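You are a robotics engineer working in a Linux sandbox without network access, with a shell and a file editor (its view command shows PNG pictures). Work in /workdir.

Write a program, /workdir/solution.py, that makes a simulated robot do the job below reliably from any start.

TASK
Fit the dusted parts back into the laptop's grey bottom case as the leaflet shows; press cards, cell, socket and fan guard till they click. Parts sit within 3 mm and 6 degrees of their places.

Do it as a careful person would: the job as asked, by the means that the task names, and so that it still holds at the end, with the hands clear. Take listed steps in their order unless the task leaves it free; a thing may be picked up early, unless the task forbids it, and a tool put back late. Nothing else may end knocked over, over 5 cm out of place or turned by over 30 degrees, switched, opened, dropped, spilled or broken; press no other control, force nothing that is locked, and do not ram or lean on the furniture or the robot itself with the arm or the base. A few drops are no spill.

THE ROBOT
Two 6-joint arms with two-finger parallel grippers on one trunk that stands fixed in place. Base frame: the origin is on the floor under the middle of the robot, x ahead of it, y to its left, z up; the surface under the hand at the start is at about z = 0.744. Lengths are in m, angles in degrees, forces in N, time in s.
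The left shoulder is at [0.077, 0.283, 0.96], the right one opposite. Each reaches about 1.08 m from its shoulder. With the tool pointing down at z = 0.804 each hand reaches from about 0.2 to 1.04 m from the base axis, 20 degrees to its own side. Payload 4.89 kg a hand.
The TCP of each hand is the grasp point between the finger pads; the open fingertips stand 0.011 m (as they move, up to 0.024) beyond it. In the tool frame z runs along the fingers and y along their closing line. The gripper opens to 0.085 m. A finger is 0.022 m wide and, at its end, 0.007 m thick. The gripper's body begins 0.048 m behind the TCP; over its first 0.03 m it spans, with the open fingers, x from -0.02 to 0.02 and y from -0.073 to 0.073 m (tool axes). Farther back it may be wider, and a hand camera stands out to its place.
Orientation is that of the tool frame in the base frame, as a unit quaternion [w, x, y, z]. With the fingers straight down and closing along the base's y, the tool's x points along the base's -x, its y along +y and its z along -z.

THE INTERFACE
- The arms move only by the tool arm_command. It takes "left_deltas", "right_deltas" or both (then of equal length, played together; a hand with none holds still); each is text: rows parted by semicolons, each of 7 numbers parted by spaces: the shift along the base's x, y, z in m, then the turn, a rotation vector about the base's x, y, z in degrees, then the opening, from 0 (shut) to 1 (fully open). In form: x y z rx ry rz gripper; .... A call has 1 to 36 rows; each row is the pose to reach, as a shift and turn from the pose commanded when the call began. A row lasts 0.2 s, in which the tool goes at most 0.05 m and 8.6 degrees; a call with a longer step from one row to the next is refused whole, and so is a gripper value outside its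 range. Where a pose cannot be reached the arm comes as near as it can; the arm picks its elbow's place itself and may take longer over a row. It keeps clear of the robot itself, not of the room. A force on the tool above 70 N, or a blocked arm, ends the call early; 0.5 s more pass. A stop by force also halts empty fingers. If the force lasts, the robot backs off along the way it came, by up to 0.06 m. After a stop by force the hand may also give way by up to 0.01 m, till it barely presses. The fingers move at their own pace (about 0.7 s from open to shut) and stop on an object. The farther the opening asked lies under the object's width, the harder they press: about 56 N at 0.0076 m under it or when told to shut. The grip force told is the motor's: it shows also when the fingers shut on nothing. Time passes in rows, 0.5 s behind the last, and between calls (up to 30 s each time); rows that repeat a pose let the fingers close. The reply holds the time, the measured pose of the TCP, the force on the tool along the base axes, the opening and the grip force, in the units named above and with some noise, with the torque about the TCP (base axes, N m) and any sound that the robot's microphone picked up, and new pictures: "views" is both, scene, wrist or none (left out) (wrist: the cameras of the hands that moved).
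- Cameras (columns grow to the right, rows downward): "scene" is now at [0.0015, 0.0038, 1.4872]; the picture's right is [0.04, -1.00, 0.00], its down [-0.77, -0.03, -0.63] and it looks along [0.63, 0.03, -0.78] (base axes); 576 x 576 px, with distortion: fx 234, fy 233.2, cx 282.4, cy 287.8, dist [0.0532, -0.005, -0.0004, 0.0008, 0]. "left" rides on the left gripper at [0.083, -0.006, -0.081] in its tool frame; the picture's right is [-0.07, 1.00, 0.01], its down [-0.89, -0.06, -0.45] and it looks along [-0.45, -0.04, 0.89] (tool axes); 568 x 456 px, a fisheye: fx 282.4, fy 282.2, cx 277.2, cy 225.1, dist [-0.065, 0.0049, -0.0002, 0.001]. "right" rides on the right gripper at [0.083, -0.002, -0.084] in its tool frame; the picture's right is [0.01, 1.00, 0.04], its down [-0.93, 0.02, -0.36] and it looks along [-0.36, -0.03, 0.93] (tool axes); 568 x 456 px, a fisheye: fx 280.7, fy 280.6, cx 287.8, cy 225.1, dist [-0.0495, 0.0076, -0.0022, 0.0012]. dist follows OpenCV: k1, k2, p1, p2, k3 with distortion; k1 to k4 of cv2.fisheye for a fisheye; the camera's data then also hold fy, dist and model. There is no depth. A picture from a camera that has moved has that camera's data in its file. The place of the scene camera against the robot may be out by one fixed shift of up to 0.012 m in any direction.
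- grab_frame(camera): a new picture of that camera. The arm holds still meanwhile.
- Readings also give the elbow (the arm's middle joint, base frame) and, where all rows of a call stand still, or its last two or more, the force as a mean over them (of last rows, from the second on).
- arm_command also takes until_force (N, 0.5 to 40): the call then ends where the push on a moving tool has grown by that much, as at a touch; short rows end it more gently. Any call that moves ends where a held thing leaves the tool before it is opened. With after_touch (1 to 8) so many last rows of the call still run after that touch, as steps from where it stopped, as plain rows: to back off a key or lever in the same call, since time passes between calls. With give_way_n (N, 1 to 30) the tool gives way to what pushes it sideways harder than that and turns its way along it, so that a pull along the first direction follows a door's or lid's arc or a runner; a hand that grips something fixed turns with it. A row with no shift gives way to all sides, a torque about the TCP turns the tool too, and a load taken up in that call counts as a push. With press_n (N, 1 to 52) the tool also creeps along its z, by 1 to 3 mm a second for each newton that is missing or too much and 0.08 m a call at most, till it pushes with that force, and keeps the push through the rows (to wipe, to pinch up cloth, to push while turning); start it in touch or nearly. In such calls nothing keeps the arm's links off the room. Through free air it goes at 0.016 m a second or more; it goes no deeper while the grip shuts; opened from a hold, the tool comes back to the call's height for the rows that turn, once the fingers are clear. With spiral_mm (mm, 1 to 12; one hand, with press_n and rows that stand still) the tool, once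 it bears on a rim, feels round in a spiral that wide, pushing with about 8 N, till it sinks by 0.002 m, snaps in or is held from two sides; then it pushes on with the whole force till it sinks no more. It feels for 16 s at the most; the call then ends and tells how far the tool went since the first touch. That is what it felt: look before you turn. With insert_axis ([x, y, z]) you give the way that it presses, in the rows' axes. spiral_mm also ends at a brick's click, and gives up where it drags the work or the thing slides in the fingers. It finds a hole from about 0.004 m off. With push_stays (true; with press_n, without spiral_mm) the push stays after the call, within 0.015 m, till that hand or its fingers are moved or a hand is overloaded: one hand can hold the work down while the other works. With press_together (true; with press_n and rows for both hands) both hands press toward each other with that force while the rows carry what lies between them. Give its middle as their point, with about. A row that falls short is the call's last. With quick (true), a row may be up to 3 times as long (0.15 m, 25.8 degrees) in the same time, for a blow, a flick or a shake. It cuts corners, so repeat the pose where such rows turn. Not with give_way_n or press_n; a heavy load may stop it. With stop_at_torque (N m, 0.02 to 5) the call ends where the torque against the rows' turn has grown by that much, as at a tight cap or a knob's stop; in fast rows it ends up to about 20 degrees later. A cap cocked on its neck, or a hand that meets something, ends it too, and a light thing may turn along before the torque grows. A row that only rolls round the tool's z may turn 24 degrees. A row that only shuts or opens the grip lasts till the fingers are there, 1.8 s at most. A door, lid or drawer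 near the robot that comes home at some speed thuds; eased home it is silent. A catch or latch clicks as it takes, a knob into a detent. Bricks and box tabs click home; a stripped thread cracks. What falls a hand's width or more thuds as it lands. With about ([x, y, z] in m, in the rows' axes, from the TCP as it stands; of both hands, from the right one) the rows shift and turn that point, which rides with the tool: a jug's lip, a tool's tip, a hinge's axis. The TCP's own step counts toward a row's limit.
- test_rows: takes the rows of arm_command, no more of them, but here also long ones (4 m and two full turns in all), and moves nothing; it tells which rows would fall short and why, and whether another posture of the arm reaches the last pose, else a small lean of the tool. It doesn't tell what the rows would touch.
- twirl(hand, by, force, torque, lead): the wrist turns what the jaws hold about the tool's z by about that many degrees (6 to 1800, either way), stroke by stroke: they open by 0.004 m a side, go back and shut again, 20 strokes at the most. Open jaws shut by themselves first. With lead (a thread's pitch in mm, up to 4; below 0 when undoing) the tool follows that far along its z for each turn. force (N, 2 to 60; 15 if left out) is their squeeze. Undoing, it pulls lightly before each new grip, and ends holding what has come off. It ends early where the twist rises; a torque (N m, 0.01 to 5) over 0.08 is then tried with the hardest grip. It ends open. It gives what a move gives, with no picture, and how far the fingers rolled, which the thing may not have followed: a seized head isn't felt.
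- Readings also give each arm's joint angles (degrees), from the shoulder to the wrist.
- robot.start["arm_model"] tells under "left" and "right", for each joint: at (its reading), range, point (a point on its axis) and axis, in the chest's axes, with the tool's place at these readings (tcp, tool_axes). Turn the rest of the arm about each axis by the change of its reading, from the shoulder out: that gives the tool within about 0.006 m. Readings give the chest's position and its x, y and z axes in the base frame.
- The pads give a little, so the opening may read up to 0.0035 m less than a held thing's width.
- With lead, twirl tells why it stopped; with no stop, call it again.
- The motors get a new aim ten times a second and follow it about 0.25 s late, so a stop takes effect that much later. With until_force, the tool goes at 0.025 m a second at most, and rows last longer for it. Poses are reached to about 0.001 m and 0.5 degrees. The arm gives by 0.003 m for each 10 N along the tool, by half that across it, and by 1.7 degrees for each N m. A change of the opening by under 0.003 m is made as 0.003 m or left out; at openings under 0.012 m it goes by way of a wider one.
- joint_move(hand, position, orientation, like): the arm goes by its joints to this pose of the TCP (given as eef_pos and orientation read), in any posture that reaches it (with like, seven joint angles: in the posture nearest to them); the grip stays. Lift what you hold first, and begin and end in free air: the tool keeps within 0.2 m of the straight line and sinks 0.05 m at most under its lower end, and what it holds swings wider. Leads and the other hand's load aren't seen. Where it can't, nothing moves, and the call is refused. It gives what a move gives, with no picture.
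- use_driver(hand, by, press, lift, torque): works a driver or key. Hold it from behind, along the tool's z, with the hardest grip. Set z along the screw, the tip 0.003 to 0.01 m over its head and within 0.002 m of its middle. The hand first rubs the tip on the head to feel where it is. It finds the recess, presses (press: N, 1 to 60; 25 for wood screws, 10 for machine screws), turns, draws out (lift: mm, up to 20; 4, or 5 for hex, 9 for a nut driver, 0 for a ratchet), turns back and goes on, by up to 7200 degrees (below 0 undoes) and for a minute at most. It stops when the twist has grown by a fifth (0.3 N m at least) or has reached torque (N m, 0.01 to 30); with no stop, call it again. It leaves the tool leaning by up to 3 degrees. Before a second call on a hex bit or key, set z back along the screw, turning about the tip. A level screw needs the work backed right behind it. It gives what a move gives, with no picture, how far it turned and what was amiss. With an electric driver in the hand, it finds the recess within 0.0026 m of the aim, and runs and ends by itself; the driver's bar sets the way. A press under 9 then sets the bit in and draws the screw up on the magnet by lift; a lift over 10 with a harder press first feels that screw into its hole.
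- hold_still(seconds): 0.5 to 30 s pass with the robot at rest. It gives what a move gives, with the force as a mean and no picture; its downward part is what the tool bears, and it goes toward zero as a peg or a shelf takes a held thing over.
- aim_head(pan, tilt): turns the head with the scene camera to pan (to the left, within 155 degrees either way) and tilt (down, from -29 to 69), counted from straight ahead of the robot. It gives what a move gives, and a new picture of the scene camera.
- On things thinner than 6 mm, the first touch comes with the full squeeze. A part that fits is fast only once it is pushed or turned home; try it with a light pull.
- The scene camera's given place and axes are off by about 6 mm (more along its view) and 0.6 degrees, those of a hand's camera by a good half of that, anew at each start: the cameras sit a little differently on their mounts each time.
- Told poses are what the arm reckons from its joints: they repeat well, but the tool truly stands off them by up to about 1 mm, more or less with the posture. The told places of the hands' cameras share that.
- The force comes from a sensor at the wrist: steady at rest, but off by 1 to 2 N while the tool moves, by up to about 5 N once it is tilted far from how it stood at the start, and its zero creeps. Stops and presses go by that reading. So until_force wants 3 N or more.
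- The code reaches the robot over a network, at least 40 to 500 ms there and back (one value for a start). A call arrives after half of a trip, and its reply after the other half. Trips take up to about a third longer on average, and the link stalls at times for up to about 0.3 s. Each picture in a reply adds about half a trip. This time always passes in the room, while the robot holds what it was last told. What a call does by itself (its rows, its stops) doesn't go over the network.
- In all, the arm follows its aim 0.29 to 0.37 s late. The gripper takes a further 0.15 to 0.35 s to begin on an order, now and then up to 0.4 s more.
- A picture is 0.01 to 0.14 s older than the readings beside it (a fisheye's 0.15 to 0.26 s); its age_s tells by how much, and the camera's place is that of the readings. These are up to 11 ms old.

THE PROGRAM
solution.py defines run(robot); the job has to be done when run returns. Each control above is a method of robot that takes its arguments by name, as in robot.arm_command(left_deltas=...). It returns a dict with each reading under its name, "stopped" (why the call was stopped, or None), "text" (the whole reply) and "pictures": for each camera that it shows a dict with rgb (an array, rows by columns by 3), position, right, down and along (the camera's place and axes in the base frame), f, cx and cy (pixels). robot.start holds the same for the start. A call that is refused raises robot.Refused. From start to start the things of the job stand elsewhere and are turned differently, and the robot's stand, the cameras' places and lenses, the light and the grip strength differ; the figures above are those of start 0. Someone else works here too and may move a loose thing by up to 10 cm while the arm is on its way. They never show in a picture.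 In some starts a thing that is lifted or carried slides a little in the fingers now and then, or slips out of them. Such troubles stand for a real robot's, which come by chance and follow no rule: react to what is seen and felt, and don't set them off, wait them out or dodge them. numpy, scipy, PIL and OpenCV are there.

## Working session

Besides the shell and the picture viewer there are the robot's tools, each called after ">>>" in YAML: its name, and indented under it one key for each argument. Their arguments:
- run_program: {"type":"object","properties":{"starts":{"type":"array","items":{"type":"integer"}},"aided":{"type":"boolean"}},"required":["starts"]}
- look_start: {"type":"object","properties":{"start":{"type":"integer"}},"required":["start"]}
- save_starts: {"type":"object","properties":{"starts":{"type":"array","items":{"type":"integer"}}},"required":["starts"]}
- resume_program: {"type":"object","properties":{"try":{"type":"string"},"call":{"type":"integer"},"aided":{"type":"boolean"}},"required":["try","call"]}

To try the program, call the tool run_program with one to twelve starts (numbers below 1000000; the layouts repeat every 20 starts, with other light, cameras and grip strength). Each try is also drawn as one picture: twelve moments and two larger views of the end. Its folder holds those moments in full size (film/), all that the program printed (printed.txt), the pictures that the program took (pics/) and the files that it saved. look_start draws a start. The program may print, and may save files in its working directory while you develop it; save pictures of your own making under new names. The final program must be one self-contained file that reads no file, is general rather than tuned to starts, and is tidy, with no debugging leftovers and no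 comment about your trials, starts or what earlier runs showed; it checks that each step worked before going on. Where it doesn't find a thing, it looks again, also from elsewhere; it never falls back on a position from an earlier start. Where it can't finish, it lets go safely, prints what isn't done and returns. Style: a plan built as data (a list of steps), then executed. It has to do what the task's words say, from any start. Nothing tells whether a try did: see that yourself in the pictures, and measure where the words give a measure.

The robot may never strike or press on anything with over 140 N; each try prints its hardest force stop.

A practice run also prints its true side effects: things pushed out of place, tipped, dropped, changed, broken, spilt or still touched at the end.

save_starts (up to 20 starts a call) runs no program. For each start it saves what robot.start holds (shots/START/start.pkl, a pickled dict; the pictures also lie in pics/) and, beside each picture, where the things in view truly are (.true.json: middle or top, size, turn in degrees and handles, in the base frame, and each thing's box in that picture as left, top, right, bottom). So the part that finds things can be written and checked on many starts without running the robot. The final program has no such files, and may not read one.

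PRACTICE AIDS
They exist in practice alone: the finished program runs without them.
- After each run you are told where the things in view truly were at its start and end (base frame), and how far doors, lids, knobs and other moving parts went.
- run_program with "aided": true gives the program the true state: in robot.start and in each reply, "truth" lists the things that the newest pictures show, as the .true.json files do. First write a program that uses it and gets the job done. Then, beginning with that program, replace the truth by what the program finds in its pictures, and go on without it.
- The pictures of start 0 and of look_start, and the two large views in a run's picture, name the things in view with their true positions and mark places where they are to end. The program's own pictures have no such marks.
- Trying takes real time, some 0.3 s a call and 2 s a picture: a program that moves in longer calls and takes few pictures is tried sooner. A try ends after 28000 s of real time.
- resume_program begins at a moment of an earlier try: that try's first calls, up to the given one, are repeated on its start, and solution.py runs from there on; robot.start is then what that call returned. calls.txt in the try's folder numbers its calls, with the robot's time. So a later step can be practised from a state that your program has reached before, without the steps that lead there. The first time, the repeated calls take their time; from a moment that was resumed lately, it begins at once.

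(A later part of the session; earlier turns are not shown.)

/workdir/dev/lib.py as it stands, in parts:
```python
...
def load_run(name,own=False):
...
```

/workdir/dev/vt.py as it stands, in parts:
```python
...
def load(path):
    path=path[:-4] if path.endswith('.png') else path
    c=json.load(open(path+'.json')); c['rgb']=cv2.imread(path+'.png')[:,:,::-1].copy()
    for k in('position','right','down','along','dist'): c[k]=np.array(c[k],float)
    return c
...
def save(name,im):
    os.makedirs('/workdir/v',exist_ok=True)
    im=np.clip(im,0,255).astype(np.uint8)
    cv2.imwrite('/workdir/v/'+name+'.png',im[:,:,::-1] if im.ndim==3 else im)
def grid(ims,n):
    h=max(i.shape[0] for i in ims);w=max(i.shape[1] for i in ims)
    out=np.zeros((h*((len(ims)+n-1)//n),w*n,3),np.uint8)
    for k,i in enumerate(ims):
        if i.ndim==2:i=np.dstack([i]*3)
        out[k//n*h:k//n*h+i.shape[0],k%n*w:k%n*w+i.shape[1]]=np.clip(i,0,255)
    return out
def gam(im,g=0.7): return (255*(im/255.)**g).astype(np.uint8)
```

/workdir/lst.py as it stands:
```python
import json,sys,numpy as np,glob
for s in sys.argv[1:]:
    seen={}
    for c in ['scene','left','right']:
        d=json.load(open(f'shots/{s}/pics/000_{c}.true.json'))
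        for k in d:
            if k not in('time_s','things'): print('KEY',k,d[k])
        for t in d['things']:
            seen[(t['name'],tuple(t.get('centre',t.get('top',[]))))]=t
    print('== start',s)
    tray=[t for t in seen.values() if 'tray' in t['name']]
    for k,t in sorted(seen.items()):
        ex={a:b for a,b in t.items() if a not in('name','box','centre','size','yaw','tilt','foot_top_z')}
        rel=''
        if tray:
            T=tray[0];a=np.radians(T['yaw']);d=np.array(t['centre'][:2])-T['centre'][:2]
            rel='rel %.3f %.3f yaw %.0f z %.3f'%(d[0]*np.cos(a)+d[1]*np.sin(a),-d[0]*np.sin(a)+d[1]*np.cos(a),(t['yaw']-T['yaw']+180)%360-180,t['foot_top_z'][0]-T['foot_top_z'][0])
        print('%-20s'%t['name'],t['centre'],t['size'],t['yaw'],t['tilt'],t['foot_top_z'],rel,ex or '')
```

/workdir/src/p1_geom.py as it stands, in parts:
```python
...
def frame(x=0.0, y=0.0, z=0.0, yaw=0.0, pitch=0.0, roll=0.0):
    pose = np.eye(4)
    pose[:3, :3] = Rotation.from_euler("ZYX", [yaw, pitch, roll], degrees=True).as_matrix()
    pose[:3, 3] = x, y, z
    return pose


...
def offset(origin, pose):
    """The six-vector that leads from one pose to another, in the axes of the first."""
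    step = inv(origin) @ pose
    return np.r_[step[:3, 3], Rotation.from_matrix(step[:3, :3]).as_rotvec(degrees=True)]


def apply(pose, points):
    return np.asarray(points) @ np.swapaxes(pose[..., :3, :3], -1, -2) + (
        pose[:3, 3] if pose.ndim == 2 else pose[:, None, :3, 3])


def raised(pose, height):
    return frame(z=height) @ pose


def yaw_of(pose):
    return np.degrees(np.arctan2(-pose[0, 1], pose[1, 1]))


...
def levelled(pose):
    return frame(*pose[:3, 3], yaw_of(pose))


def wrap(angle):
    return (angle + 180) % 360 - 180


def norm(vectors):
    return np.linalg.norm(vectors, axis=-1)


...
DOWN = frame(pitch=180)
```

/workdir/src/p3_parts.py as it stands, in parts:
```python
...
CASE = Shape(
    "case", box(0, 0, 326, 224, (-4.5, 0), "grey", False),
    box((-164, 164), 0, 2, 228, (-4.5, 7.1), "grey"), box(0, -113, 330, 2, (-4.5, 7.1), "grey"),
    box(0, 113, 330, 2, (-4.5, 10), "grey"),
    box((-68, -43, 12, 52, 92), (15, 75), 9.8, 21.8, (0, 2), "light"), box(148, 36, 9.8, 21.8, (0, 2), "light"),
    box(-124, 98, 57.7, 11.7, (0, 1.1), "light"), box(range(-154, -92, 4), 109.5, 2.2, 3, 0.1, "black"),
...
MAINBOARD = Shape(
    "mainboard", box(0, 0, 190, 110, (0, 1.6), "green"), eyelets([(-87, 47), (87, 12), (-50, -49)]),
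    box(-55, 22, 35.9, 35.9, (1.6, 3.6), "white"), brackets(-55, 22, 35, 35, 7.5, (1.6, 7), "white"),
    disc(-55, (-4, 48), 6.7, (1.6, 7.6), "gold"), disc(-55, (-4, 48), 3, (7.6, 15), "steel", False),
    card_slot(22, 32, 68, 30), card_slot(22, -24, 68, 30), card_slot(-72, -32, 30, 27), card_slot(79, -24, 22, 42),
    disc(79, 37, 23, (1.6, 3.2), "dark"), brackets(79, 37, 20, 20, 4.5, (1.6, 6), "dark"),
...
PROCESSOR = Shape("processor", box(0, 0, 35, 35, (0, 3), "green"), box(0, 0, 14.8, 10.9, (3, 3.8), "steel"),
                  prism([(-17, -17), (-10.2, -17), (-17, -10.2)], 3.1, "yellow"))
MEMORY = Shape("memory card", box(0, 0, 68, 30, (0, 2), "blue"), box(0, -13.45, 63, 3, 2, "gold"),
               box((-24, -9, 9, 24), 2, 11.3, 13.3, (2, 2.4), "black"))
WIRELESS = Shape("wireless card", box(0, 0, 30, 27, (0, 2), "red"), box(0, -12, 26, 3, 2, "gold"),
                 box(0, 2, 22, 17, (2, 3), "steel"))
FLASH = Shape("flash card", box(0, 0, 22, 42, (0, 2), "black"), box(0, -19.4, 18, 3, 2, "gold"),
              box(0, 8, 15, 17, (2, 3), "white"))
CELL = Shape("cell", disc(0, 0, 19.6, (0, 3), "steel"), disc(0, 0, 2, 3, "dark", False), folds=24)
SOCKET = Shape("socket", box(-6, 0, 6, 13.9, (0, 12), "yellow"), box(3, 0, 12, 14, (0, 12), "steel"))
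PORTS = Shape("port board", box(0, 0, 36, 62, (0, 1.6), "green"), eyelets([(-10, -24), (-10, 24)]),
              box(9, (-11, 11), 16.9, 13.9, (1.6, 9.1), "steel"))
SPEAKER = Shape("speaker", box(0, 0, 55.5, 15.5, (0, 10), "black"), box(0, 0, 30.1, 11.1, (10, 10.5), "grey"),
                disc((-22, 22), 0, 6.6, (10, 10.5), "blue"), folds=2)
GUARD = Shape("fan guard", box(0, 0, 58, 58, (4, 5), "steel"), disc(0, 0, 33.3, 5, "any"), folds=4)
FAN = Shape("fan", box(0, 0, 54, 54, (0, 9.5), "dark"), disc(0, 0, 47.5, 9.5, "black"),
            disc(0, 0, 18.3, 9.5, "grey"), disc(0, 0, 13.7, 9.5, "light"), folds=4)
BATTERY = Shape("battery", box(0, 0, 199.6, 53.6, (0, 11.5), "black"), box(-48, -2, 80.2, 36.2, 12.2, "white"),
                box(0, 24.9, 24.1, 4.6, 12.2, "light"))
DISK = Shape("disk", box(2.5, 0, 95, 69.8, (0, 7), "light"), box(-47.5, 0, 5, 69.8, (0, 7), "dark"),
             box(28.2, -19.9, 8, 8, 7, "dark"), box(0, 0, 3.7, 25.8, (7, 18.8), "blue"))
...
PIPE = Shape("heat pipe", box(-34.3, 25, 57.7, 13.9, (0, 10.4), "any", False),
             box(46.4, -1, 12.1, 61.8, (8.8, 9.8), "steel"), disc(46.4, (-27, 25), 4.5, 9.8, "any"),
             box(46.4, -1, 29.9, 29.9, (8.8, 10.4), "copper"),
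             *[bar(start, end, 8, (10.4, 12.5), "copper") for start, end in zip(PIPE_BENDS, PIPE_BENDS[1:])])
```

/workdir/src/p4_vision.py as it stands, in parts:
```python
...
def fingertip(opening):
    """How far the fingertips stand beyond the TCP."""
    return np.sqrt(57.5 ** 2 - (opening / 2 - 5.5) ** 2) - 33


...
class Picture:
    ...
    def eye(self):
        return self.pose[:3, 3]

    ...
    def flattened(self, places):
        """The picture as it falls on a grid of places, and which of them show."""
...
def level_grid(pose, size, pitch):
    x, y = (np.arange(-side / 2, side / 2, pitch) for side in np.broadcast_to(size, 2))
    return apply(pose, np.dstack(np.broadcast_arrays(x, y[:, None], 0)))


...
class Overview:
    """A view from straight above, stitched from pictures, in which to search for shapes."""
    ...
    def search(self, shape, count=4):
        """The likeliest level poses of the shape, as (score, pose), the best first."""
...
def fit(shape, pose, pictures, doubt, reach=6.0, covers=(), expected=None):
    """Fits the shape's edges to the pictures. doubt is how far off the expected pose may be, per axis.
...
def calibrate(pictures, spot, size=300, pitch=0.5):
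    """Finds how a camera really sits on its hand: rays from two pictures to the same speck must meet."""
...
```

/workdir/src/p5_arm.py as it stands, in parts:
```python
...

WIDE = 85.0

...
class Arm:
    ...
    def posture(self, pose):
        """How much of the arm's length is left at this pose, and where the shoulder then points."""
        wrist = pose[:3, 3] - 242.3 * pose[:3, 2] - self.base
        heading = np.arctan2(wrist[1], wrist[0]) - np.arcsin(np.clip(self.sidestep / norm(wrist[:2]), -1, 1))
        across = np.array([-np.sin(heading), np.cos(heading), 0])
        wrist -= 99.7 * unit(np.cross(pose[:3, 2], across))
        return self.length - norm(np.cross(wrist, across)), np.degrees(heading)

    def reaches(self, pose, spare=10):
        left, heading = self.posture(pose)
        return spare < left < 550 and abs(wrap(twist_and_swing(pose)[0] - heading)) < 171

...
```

>>> run_program:
  starts: [21,25,32]
  aided: true

```text
start 21: the program ran to its end; ended at 138 s after 73 calls; force stops 0; side effects: none; picture: runs/011_start21/film.png
truly, at the start (base frame, m): dusted mainboard middle [0.663, 0.25, 0.768], turned 126.0 degrees; laptop processor middle [0.582, 0.085, 0.757], turned -75.0 degrees; copper heat pipe middle [0.674, 0.262, 0.753], turned 90.0 degrees; laptop fan middle [0.602, 0.322, 0.752], turned -91.0 degrees; laptop battery middle [0.815, -0.349, 0.753], turned 85.0 degrees; laptop disk middle [0.731, -0.282, 0.761], turned -88.0 degrees; laptop speaker middle [0.596, -0.326, 0.753], turned -5.0 degrees; laptop speaker middle [0.57, -0.371, 0.753], turned -3.0 degrees; port board middle [0.717, -0.412, 0.76], turned -86.0 degrees; steel fan guard middle [0.598, 0.223, 0.757], turned -85.0 degrees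; laptop memory card middle [0.583, 0.011, 0.757], turned 90.0 degrees; laptop memory card middle [0.574, -0.084, 0.757], turned 86.0 degrees; wireless card middle [0.576, -0.172, 0.757], turned -71.0 degrees; flash card middle [0.569, -0.231, 0.757], turned -88.0 degrees; clock cell middle [0.581, 0.152, 0.757], turned 90.0 degrees; charging socket middle [0.753, -0.489, 0.747], turned -2.0 degrees
truly, at the end (base frame, m): dusted mainboard middle [0.663, 0.25, 0.768], turned 126.0 degrees; laptop processor middle [0.582, 0.085, 0.757], turned -75.0 degrees; copper heat pipe middle [0.674, 0.262, 0.753], turned 90.0 degrees; laptop fan middle [0.602, 0.322, 0.752], turned -91.0 degrees; laptop battery middle [0.815, -0.349, 0.753], turned 85.0 degrees; laptop disk middle [0.731, -0.282, 0.761], turned -88.0 degrees; laptop speaker middle [0.596, -0.326, 0.753], turned -5.0 degrees; laptop speaker middle [0.57, -0.371, 0.753], turned -3.0 degrees; port board middle [0.717, -0.412, 0.76], turned -86.0 degrees; steel fan guard middle [0.598, 0.223, 0.757], turned -85.0 degrees; laptop memory card middle [0.583, 0.011, 0.757], turned 90.0 degrees; laptop memory card middle [0.574, -0.084, 0.757], turned 86.0 degrees; wireless card middle [0.576, -0.172, 0.757], turned -71.0 degrees; flash card middle [0.569, -0.231, 0.757], turned -88.0 degrees; clock cell middle [0.581, 0.152, 0.757], turned 90.0 degrees; charging socket middle [0.753, -0.489, 0.747], turned -2.0 degrees

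start 25: the program ran to its end; ended at 143 s after 71 calls; force stops 0; side effects: none; picture: runs/011_start25/film.png
truly, at the start (base frame, m): dusted mainboard middle [0.955, 0.2, 0.768], turned 136.0 degrees; laptop processor middle [0.699, 0.074, 0.759], turned 93.0 degrees; copper heat pipe middle [0.791, 0.23, 0.756], turned 77.0 degrees; laptop fan middle [0.696, 0.293, 0.754], turned 154.0 degrees; laptop battery middle [0.967, -0.342, 0.755], turned 110.0 degrees; laptop disk middle [0.851, -0.31, 0.762], turned 97.0 degrees; laptop speaker middle [0.731, -0.443, 0.754], turned 45.0 degrees; laptop speaker middle [0.8, -0.392, 0.754], turned 122.0 degrees; port board middle [0.883, -0.449, 0.76], turned 138.0 degrees; steel fan guard middle [0.702, 0.208, 0.758], turned 94.0 degrees; laptop memory card middle [0.701, -0.007, 0.758], turned 83.0 degrees; laptop memory card middle [0.707, -0.11, 0.758], turned 84.0 degrees; wireless card middle [0.718, -0.187, 0.758], turned 85.0 degrees; flash card middle [0.723, -0.247, 0.758], turned -57.0 degrees; clock cell middle [0.692, 0.131, 0.758], turned -99.0 degrees; charging socket middle [0.706, -0.345, 0.755], turned 167.0 degrees
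truly, at the end (base frame, m): dusted mainboard middle [0.955, 0.2, 0.768], turned 136.0 degrees; laptop processor middle [0.699, 0.074, 0.759], turned 93.0 degrees; copper heat pipe middle [0.791, 0.23, 0.756], turned 77.0 degrees; laptop fan middle [0.696, 0.293, 0.754], turned 154.0 degrees; laptop battery middle [0.967, -0.342, 0.755], turned 110.0 degrees; laptop disk middle [0.851, -0.31, 0.762], turned 97.0 degrees; laptop speaker middle [0.731, -0.443, 0.754], turned 45.0 degrees; laptop speaker middle [0.8, -0.392, 0.754], turned 122.0 degrees; port board middle [0.883, -0.449, 0.76], turned 138.0 degrees; steel fan guard middle [0.702, 0.208, 0.758], turned 94.0 degrees; laptop memory card middle [0.701, -0.007, 0.758], turned 83.0 degrees; laptop memory card middle [0.707, -0.11, 0.758], turned 84.0 degrees; wireless card middle [0.718, -0.187, 0.758], turned 85.0 degrees; flash card middle [0.723, -0.247, 0.758], turned -57.0 degrees; clock cell middle [0.692, 0.131, 0.758], turned -99.0 degrees; blue plug middle [0.713, -0.557, 0.747], turned 4.0 degrees

start 32: the program ran to its end; ended at 138 s after 72 calls; force stops 0; side effects: none; picture: runs/011_start32/film.png
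truly, at the start (base frame, m): dusted mainboard middle [0.616, 0.376, 0.762], turned 29.0 degrees; laptop processor middle [0.592, 0.201, 0.751], turned 84.0 degrees; copper heat pipe middle [0.676, 0.392, 0.748], turned 95.0 degrees; laptop fan middle [0.589, 0.421, 0.746], turned 35.0 degrees; laptop battery middle [0.881, -0.201, 0.747], turned 96.0 degrees; laptop disk middle [0.776, -0.204, 0.754], turned -72.0 degrees; laptop speaker middle [0.636, -0.3, 0.746], turned 178.0 degrees; laptop speaker middle [0.685, -0.218, 0.746], turned 176.0 degrees; port board middle [0.794, -0.295, 0.754], turned -85.0 degrees; steel fan guard middle [0.601, 0.335, 0.751], turned -85.0 degrees; laptop memory card middle [0.602, 0.122, 0.751], turned 102.0 degrees; laptop memory card middle [0.614, 0.015, 0.751], turned 74.0 degrees; wireless card middle [0.619, -0.056, 0.751], turned -63.0 degrees; flash card middle [0.631, -0.12, 0.751], turned -66.0 degrees; clock cell middle [0.591, 0.256, 0.751], turned 92.0 degrees; charging socket middle [0.691, -0.279, 0.747], turned 34.0 degrees
truly, at the end (base frame, m): dusted mainboard middle [0.616, 0.376, 0.762], turned 29.0 degrees; laptop processor middle [0.592, 0.201, 0.751], turned 84.0 degrees; copper heat pipe middle [0.676, 0.392, 0.748], turned 95.0 degrees; laptop fan middle [0.589, 0.421, 0.746], turned 35.0 degrees; laptop battery middle [0.881, -0.201, 0.747], turned 96.0 degrees; laptop disk middle [0.776, -0.204, 0.754], turned -72.0 degrees; laptop speaker middle [0.636, -0.3, 0.746], turned 178.0 degrees; laptop speaker middle [0.685, -0.218, 0.746], turned 176.0 degrees; port board middle [0.794, -0.295, 0.754], turned -85.0 degrees; steel fan guard middle [0.601, 0.335, 0.751], turned -85.0 degrees; laptop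 memory card middle [0.602, 0.122, 0.751], turned 102.0 degrees; laptop memory card middle [0.614, 0.015, 0.751], turned 74.0 degrees; wireless card middle [0.619, -0.056, 0.751], turned -63.0 degrees; flash card middle [0.631, -0.12, 0.751], turned -66.0 degrees; clock cell middle [0.591, 0.256, 0.751], turned 92.0 degrees; charging socket middle [0.691, -0.279, 0.747], turned 34.0 degrees
```

```bash
cd /workdir; python lst.py 1 | cut -c1-85 | head -8; cd dev; cat >> lib.py <<'E'
TN={'dusted mainboard':'MAINBOARD','laptop processor':'PROCESSOR','copper heat pipe':'PIPE','laptop fan':'FAN','laptop battery':'BATTERY','laptop disk':'DISK','laptop speaker':'SPEAKER','port board':'PORTS','steel fan guard':'GUARD','laptop memory card':'MEMORY','wireless card':'WIRELESS','flash card':'FLASH','clock cell':'CELL','charging socket':'SOCKET'}
E
cat > t5.py <<'E'
from lib import *
ims=[]
for run in sys.argv[1:]:
    P=load_run(run)[2:];info=pickle.load(open(glob.glob('../runs/%s*'%run)[0]+'/info.pkl','rb'));tray=info['tray']
    for Q,s in((P[:16],-1),(P[16:],1)):
        t=time.time();ok=calibrate(Q[:12],apply(tray,[s*250,-40,10]),340,.55);print(ok,offset(np.eye(4),Q[0].lens.mount),'%.1fs'%(time.time()-t))
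        g=np.median(Q[0].flattened(level_grid(tray,150,4))[0].reshape(-1,3),0);Q[0].lens.gain=np.float32(g.mean()/g);print('floor',g)
    S=P[:4]+P[16:20]
    sc,case=Overview(S,tray,(480,380),2).search(CASE)[0]
    case,s,n=max((fit(CASE,raised(case,dz),[S[0],S[1],S[4],S[5]],[5,5,8,.05,.05,2],10) for dz in(-12,-4,4,12)),key=lambda r:r[1]);print('case',sc,s,case[:3,3],yaw_of(case),'tray',tray[:3,3],'truth z',np.mean([t['foot_top_z'][0]*1000-8 for t in info['truth'] if 'card' in t['name']]))
    for Q in(P[12:16],P[28:32]):
        c,s,n=fit(CASE,case,Q,[2,2,2,.05,.05,1],5);print('  all',offset(case,c),s)
        for q in Q: print('    ',offset(c,fit(CASE,c,[q],[2,2,2,.05,.05,1],4)[0]))
    t=time.time();O=Overview(S,raised(levelled(case)@frame(0,-30),6),(1080,520),1.5);print('overview',time.time()-t);ims.append(gam(np.clip(O.image[::-1],0,255)))
    for nm in set(TN.values()):
        sh=globals()[nm];t=time.time();r=O.search(sh);tr=[t for t in info['truth'] if TN.get(t['name'])==nm]
        def tag(T):
            for t in tr:
                d=norm(T[:2,3]-np.array(t['centre'][:2])*1000)
                if d<15:return '[%.0f,%.0f]'%(d,wrap((yaw_of(T)-t['yaw'])*sh.folds)/sh.folds)
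            return '-'
        print('%-10s'%nm,' '.join('%.2f%s'%(a,tag(b)) for a,b in r),'%.1fs'%(time.time()-t))
save('a',grid(ims,2))
E
python t5.py 011_start21 011_start25 011_start32
```

```text
== start 1
charging socket      [0.753, -0.489, 0.747] [0.018, 0.014, 0.012] -2.0 0 [0.741, 0.75
clock cell           [0.581, 0.152, 0.757] [0.02, 0.02, 0.003] 90.0 0 [0.755, 0.758] 
copper heat pipe     [0.674, 0.262, 0.753] [0.125, 0.064, 0.014] 90.0 3 [0.744, 0.761
dusted mainboard     [0.663, 0.25, 0.768] [0.19, 0.11, 0.015] 126.0 3 [0.755, 0.78]  
flash card           [0.569, -0.231, 0.757] [0.022, 0.042, 0.003] -88.0 0 [0.755, 0.7
laptop battery       [0.815, -0.349, 0.753] [0.2, 0.054, 0.012] 85.0 0 [0.747, 0.759]
laptop disk          [0.731, -0.282, 0.761] [0.1, 0.07, 0.019] -88.0 0 [0.751, 0.77] 
True [ 0.92 -1.12  5.1  -0.13 -0.2  -0.06] 1.7s
floor [110.95 111.11 118.9 ]
True [-0.24  2.41  7.99 -0.3  -0.05  0.43] 1.7s
floor [121.68 127.96 132.73]
case 0.7170724272727966 0.6021963515958552 [748.15 -53.54 751.52] -91.21001386202838 tray [748. -54. 752.] truth z 747.0
  all [-0.27  0.25  0.28  0.01 -0.    0.03] 0.5861979337267594
     [-0.01 -0.13  0.17  0.01 -0.01 -0.01]
     [ 0.02  0.   -0.04  0.01  0.01  0.04]
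     [-0.13  0.05 -0.01  0.01 -0.01  0.02]
     [ 0.14  0.02  0.04  0.01 -0.01 -0.02]
  all [ 0.01  0.45  0.84  0.01 -0.01  0.07] 0.6101244625948334
     [-0.12 -0.26 -0.02  0.   -0.01 -0.04]
     [-0.02  0.26  0.2   0.02  0.01 -0.02]
     [-0.15 -0.04  0.1   0.01 -0.   -0.08]
     [ 0.03 -0.22  0.15  0.01 -0.01 -0.1 ]
overview 0.5110645294189453
FAN        0.61- 0.60- 0.59- 0.58- 0.4s
MAINBOARD  0.65[2,1] 0.40- 0.36- 0.35- 1.7s
FLASH      0.81[1,-3] 0.55- 0.52- 0.51- 0.1s
PROCESSOR  0.71[1,4] 0.66[1,-176] 0.62[1,-96] 0.59[1,94] 0.2s
MEMORY     0.65[2,-1] 0.56[1,3] 0.54[4,179] 0.48[3,-177] 0.3s
PORTS      0.72[1,2] 0.55- 0.51- 0.49- 0.3s
PIPE       0.34[2,-144] 0.33- 0.33- 0.32- 0.6s
CELL       0.94[1,-1] 0.76- 0.73- 0.71- 0.2s
DISK       0.84[2,1] 0.75[5,-179] 0.59- 0.59- 0.5s
SPEAKER    0.79[1,2] 0.77[1,4] 0.55- 0.55- 0.2s
WIRELESS   0.83[1,2] 0.72[5,-178] 0.64[1,-88] 0.61[2,81] 0.2s
SOCKET     0.79[2,1] 0.67- 0.65- 0.65- 0.1s
BATTERY    0.84[0,-1] 0.57- 0.50- 0.49- 1.2s
GUARD      0.76- 0.74- 0.63[2,0] 0.61- 0.3s
True [ 1.21  2.1   4.46 -0.05  0.03 -0.05] 1.8s
floor [135.47 136.49 134.2 ]
True [ 0.22 -1.97 -3.52  0.24 -0.21 -0.05] 1.7s
floor [141.28 133.92 126.54]
case 0.7303797602653503 0.6283547136820993 [875.87 -55.41 753.79] -85.84296403561432 tray [868. -30. 752.] truth z 749.0
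  all [ 0.12  0.29 -0.47  0.02 -0.01 -0.01] 0.6423051213077964
     [-0.11 -0.02  0.08  0.01 -0.01 -0.05]
     [ 0.06 -0.04  0.13  0.02  0.01 -0.01]
     [-0.08 -0.08 -0.14  0.01 -0.   -0.01]
     [ 0.05  0.06 -0.2   0.02 -0.01  0.02]
  all [-0.15  0.35  0.97  0.02 -0.01  0.03] 0.6601122433665004
     [-0.11 -0.17  0.13 -0.   -0.01 -0.03]
     [ 0.05 -0.02  0.03  0.03 -0.02  0.07]
     [ 0.04 -0.01 -0.03  0.02 -0.01  0.03]
     [-0.01  0.1   0.05  0.01  0.   -0.06]
overview 0.5162782669067383
FAN        0.69[1,-2] 0.62- 0.61- 0.59- 0.4s
MAINBOARD  0.72[0,1] 0.41- 0.40- 0.40- 1.6s
FLASH      0.72[1,5] 0.55- 0.54- 0.53- 0.1s
PROCESSOR  0.76[1,1] 0.70[1,-179] 0.64[1,-89] 0.62[1,91] 0.1s
MEMORY     0.60[2,-3] 0.50[2,-4] 0.49[3,177] 0.45[4,176] 0.2s
PORTS      0.63[2,1] 0.57- 0.52- 0.52- 0.3s
PIPE       0.72[2,2] 0.43- 0.40- 0.34- 0.5s
CELL       0.94[0,-2] 0.82- 0.82- 0.70- 0.1s
DISK       0.82[1,1] 0.72[3,-179] 0.63- 0.59- 0.5s
SPEAKER    0.81[1,-1] 0.74[1,4] 0.53- 0.53- 0.2s
WIRELESS   0.79[0,-2] 0.68[2,178] 0.63[1,-81] 0.60[2,88] 0.2s
SOCKET     0.79[1,2] 0.64- 0.63- 0.63- 0.1s
BATTERY    0.85[1,-0] 0.48- 0.48- 0.47- 1.1s
GUARD      0.73[1,0] 0.70- 0.67- 0.66- 0.3s
False [-2.77  0.96  5.02 -0.5   0.08 -0.3 ] 1.6s
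floor [112.35 112.09 108.36]
True [ 2.   -0.12  4.82 -0.3  -0.25  0.06] 1.6s
floor [122.55 116.37 124.38]
case 0.7074252367019653 0.5577378982433655 [780.18  75.61 745.36] -84.6585603267407 tray [772.  78. 752.] truth z 741.0
  all [ 0.16  0.19  0.03  0.02  0.   -0.03] 0.5552102580675206
     [ 0.07 -0.27 -0.13  0.01 -0.01  0.03]
     [-0.03  0.24  0.09  0.02  0.02 -0.02]
     [-0.09 -0.08  0.04  0.02  0.01 -0.05]
     [ 0.06  0.04  0.29  0.02 -0.01  0.02]
  all [ 0.16  0.33  0.35  0.02  0.01 -0.01] 0.5298064715623957
     [-0.27 -0.06  0.16 -0.    0.02 -0.02]
     [0.1  0.01 0.17 0.02 0.   0.06]
     [ 0.17 -0.06  0.41  0.02 -0.    0.06]
     [-0.14 -0.51 -1.22  0.01  0.01 -0.03]
overview 0.43140721321105957
FAN        0.61- 0.60- 0.59- 0.59- 0.4s
MAINBOARD  0.63[2,0] 0.37- 0.36[2,-180] 0.35- 1.5s
FLASH      0.73[1,4] 0.56- 0.55- 0.54- 0.1s
PROCESSOR  0.56- 0.56- 0.56[1,1] 0.55[2,-179] 0.1s
MEMORY     0.65[0,0] 0.56[1,1] 0.51[3,-179] 0.51[3,-180] 0.2s
PORTS      0.77[2,0] 0.52- 0.49- 0.47- 0.2s
PIPE       0.34- 0.33- 0.32- 0.31- 0.5s
CELL       0.93[1,3] 0.79- 0.78- 0.76- 0.1s
DISK       0.84[2,0] 0.74[2,-180] 0.64- 0.59- 0.5s
SPEAKER    0.78[3,-2] 0.76[1,0] 0.55- 0.54- 0.2s
WIRELESS   0.85[1,1] 0.73[5,-179] 0.64[2,-89] 0.62[2,91] 0.2s
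SOCKET     0.88[2,1] 0.67- 0.66- 0.64- 0.1s
BATTERY    0.87[1,-1] 0.55- 0.51- 0.50- 1.2s
GUARD      0.75- 0.73- 0.62- 0.61- 0.3s
```

View /workdir/v/a.png

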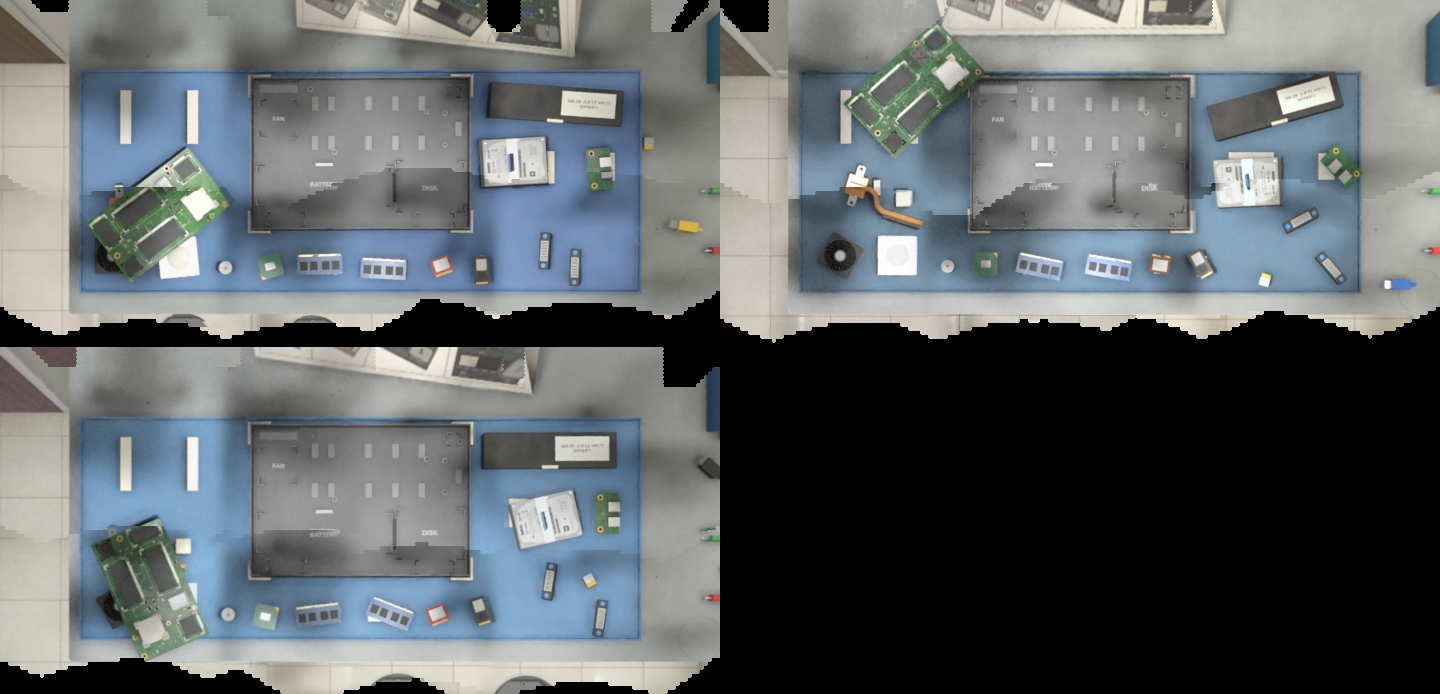

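```bash
cd /workdir/src; cat > p6_plan.py <<'E'
# -------------------------------------------------------------------------------------------- plan

@dataclass(frozen=True)
class Grip:
    """Two faces of a part that the fingers can pinch, or a place to press on, in the part's axes."""
    at: tuple           # the middle between the faces' upper edges
    across: float       # the heading of the closing line
    width: float
    bite: float = 0.0   # how far upright fingertips go below `at`
    deepest: float = 0.0  # how far the low corner of leaning fingertips may go
    cost: float = 0.0

    def tool(self, lean, flip):
        """The tool's pose when it leans about the closing line; flip puts the camera on the other side."""
        angle = np.radians(abs(lean))
        along, rise = FINGER_WIDTH / 2 * np.cos(angle), FINGER_WIDTH / 2 * np.sin(angle)
        depth = min(self.deepest, self.bite + rise)
        overhang = max(0.0, along - 0.4 * depth / (np.tan(angle) + 1e-9))
        return (frame(*self.at, self.across - 90) @ frame(np.sign(lean) * overhang, 0, rise - depth, pitch=-lean)
                @ frame(yaw=flip) @ DOWN @ frame(z=-fingertip(self.width)))


@dataclass(frozen=True)
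class Step:
    part: Shape
    host: Shape
    seat: tuple         # where the part's origin belongs on the host
    grips: tuple
    press: tuple = ()   # where to press it till it clicks


def both_ways(at, width=0.0):
    return Grip(at, 0, width), Grip(at, 90, width)


MEMORY_GRIPS = Grip((0, 0, 2), 90, 30, 2.5, 3), Grip((0, 0, 2), 0, 68, 2.5, 3.5, cost=4)
SPEAKER_GRIPS = Grip((0, 0, 10), 0, 56, 4.5, 4.5), Grip((0, 0, 10), 90, 16, 4, 4, cost=15)
PLAN = [
    Step(MAINBOARD, CASE, (12, 50, 2), (Grip((-32, -30, 12.4), 90, 26, 8, 9), Grip((-32, -30, 12.4), 0, 18, 5.7, 5.7, cost=5))),
    Step(PROCESSOR, MAINBOARD, (-55, 22, 3.6), (Grip((0, 0, 3), 0, 35, 2.5, 4),)),
    Step(FAN, CASE, (-124, 52, 0), (Grip((0, 0, 9.5), 90, 54, 5.5, 7.5), Grip((0, 0, 9.5), 0, 54, 4.5, 6, cost=4))),
    Step(GUARD, CASE, (-124, 52, 5.5), (Grip((0, 0, 5), 90, 58, 4, 5), Grip((0, 0, 5), 0, 58, 3, 4, cost=4)),
         both_ways((0, 0, 5), 38)),
    Step(PIPE, MAINBOARD, (-101.4, 23, -1), (Grip((-18, 25, 13.4), 90, 8, 2.6, 2.8),)),
    Step(MEMORY, MAINBOARD, (22, 32, 3.6), MEMORY_GRIPS, both_ways((0, 0, 2.4))),
    Step(MEMORY, MAINBOARD, (22, -24, 3.6), MEMORY_GRIPS, both_ways((0, 0, 2.4))),
    Step(CELL, MAINBOARD, (79, 37, 3.2), (Grip((0, 0, 3), 0, 20, 2.7, 3.8), Grip((0, 0, 3), 90, 20, 2.7, 3.8)),
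         both_ways((0, -2, 3))),
    Step(FLASH, MAINBOARD, (79, -24, 3.6), (Grip((0, 0, 2), 0, 22, 2.8, 3.3), Grip((0, 0, 2), 90, 42, 2.3, 3, cost=10)),
         both_ways((0, 0, 3))),
    Step(WIRELESS, MAINBOARD, (-72, -32, 3.6), (Grip((0, 0, 2), 0, 30, 2.3, 3.3), Grip((0, 0, 2), 90, 27, 2.3, 3, cost=5)),
         both_ways((0, 0, 3))),
    Step(SOCKET, CASE, (141, 93, 0), (Grip((0, 0, 12), 0, 18, 5.5, 6), Grip((0, 0, 12), 90, 14, 5.5, 6, cost=8)),
         both_ways((0, 0, 12))),
    Step(PORTS, CASE, (137, 36, 2), (Grip((9, 0, 9.1), 90, 36, 5.5, 6.3), Grip((9, 0, 9.1), 0, 17, 5.5, 6.3, cost=5))),
    Step(DISK, CASE, (105, -50, 0), (Grip((0, 0, 18.8), 0, 4, 9, 10),)),
    Step(BATTERY, CASE, (-54, -49, 0), (Grip((0, 0, 11.5), 90, 54, 6.5, 6.8),)),
    Step(SPEAKER, CASE, (-112, -97, 0), SPEAKER_GRIPS),
    Step(SPEAKER, CASE, (112, -99, 0), SPEAKER_GRIPS),
]


E
sed -i 's/^WIDE = 85.0/WIDE = 85.0\nFINGER_WIDTH = 22.0/' p5_arm.py
cd ../dev; cat >> lib.py <<'E'
class Fake:
    def __init__(s,k): s.start=pickle.load(open(f'/workdir/shots/{k}/start.pkl','rb'))
    def grab_frame(s,camera): return s.start
def layout(s):
    seen={}
    for c in ['scene','left','right']:
        for t in json.load(open(f'/workdir/shots/{s}/pics/000_{c}.true.json'))['things']: seen[t['name'],tuple(t['centre'])]=t
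    T=list(seen.values());by={t['name']:t for t in T}
    rel={'laptop processor':(-0.137,-0.131),'flash card':(0.185,-0.127),'wireless card':(0.122,-0.132)}
    A=np.array([complex(*v) for v in rel.values()]);B=np.array([complex(*by[k]['centre'][:2]) for k in rel])
    r=np.sum((B-B.mean())*np.conj(A-A.mean()));r/=abs(r);c=B.mean()+r*(complex(0.004,0.042)-A.mean())
    return frame(c.real*1000,c.imag*1000,by['flash card']['foot_top_z'][0]*1000-3.5,np.degrees(np.angle(r))),[(globals()[TN[t['name']]],frame(*np.array(t['centre'])*1000,t['yaw'])@frame(z=-t['size'][2]*500),t['tilt']) for t in T if t['name'] in TN]
E
cat > t6.py <<'E'
from lib import *
for s in range(20):
    rb=Fake(s);arms=[Arm(rb,k) for k in('left','right')];case,things=layout(s);out=[]
    for st in PLAN:
        seat=case@(frame(*PLAN[0].seat) if st.host is MAINBOARD else np.eye(4))@frame(*st.seat)
        for sh,pose,tilt in things:
            if sh is not st.part: continue
            best=None
            for lean in sorted(range(-45,46,3),key=abs):
                for (gi,g),A,flip,k in itertools.product(enumerate(st.grips),arms,(0,180),range(sh.folds if sh is not FAN else 1)):
                    H=g.tool(lean,flip);p=pose@frame(yaw=360*k/sh.folds)
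                    if all(A.reaches(raised(T@H,25),8) for T in(p,seat)): best=(A.side[0],g.across,lean,int(A.posture(p@H)[0]));break
                if best:break
            if not best or abs(best[2])>0: out.append('%s %s'%(sh.name[:6],'%s%d:%d'%best[:3]+('(%d,t%d)'%(best[3],tilt) if tilt else '') if best else 'NONE'))
    print(s,len(things),' | '.join(out))
E
python t6.py
```

```text
0 15 memory l0:-3 | memory l0:-3 | socket r0:-3
1 16 
2 16 proces l0:-6 | heat p l90:15 | memory l0:-15 | memory l0:-15 | cell r0:-9 | socket r0:-6
3 16 heat p r90:-6
4 16 
5 16 mainbo NONE | proces r0:-18 | fan l0:-6 | fan gu l0:-6 | heat p NONE | memory r0:-15 | memory r0:-15 | cell r0:-12 | wirele r0:-6 | socket r0:-9 | disk r0:6(154,t6)
6 14 mainbo r90:-3 | proces l0:-12 | heat p l90:18(190,t10) | memory r0:-24 | memory r0:-12 | socket r0:-9 | batter NONE
7 15 mainbo l0:-3 | proces l0:-12 | memory r0:-6 | memory r0:-6 | cell r0:-3
8 16 heat p l90:15
9 16 
10 16 
11 16 
12 16 cell l0:-3
13 16 
14 15 cell r0:-3
15 16 memory l0:-3 | memory l0:-3 | cell r0:-6 | socket r0:-3
16 16 memory r0:-3 | memory r0:-3 | cell r0:-3
17 16 proces l0:-3 | heat p l90:3 | memory r90:-3 | memory r90:-3
18 16 mainbo l0:-6 | heat p r90:-21
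19 16 heat p l90:27
```

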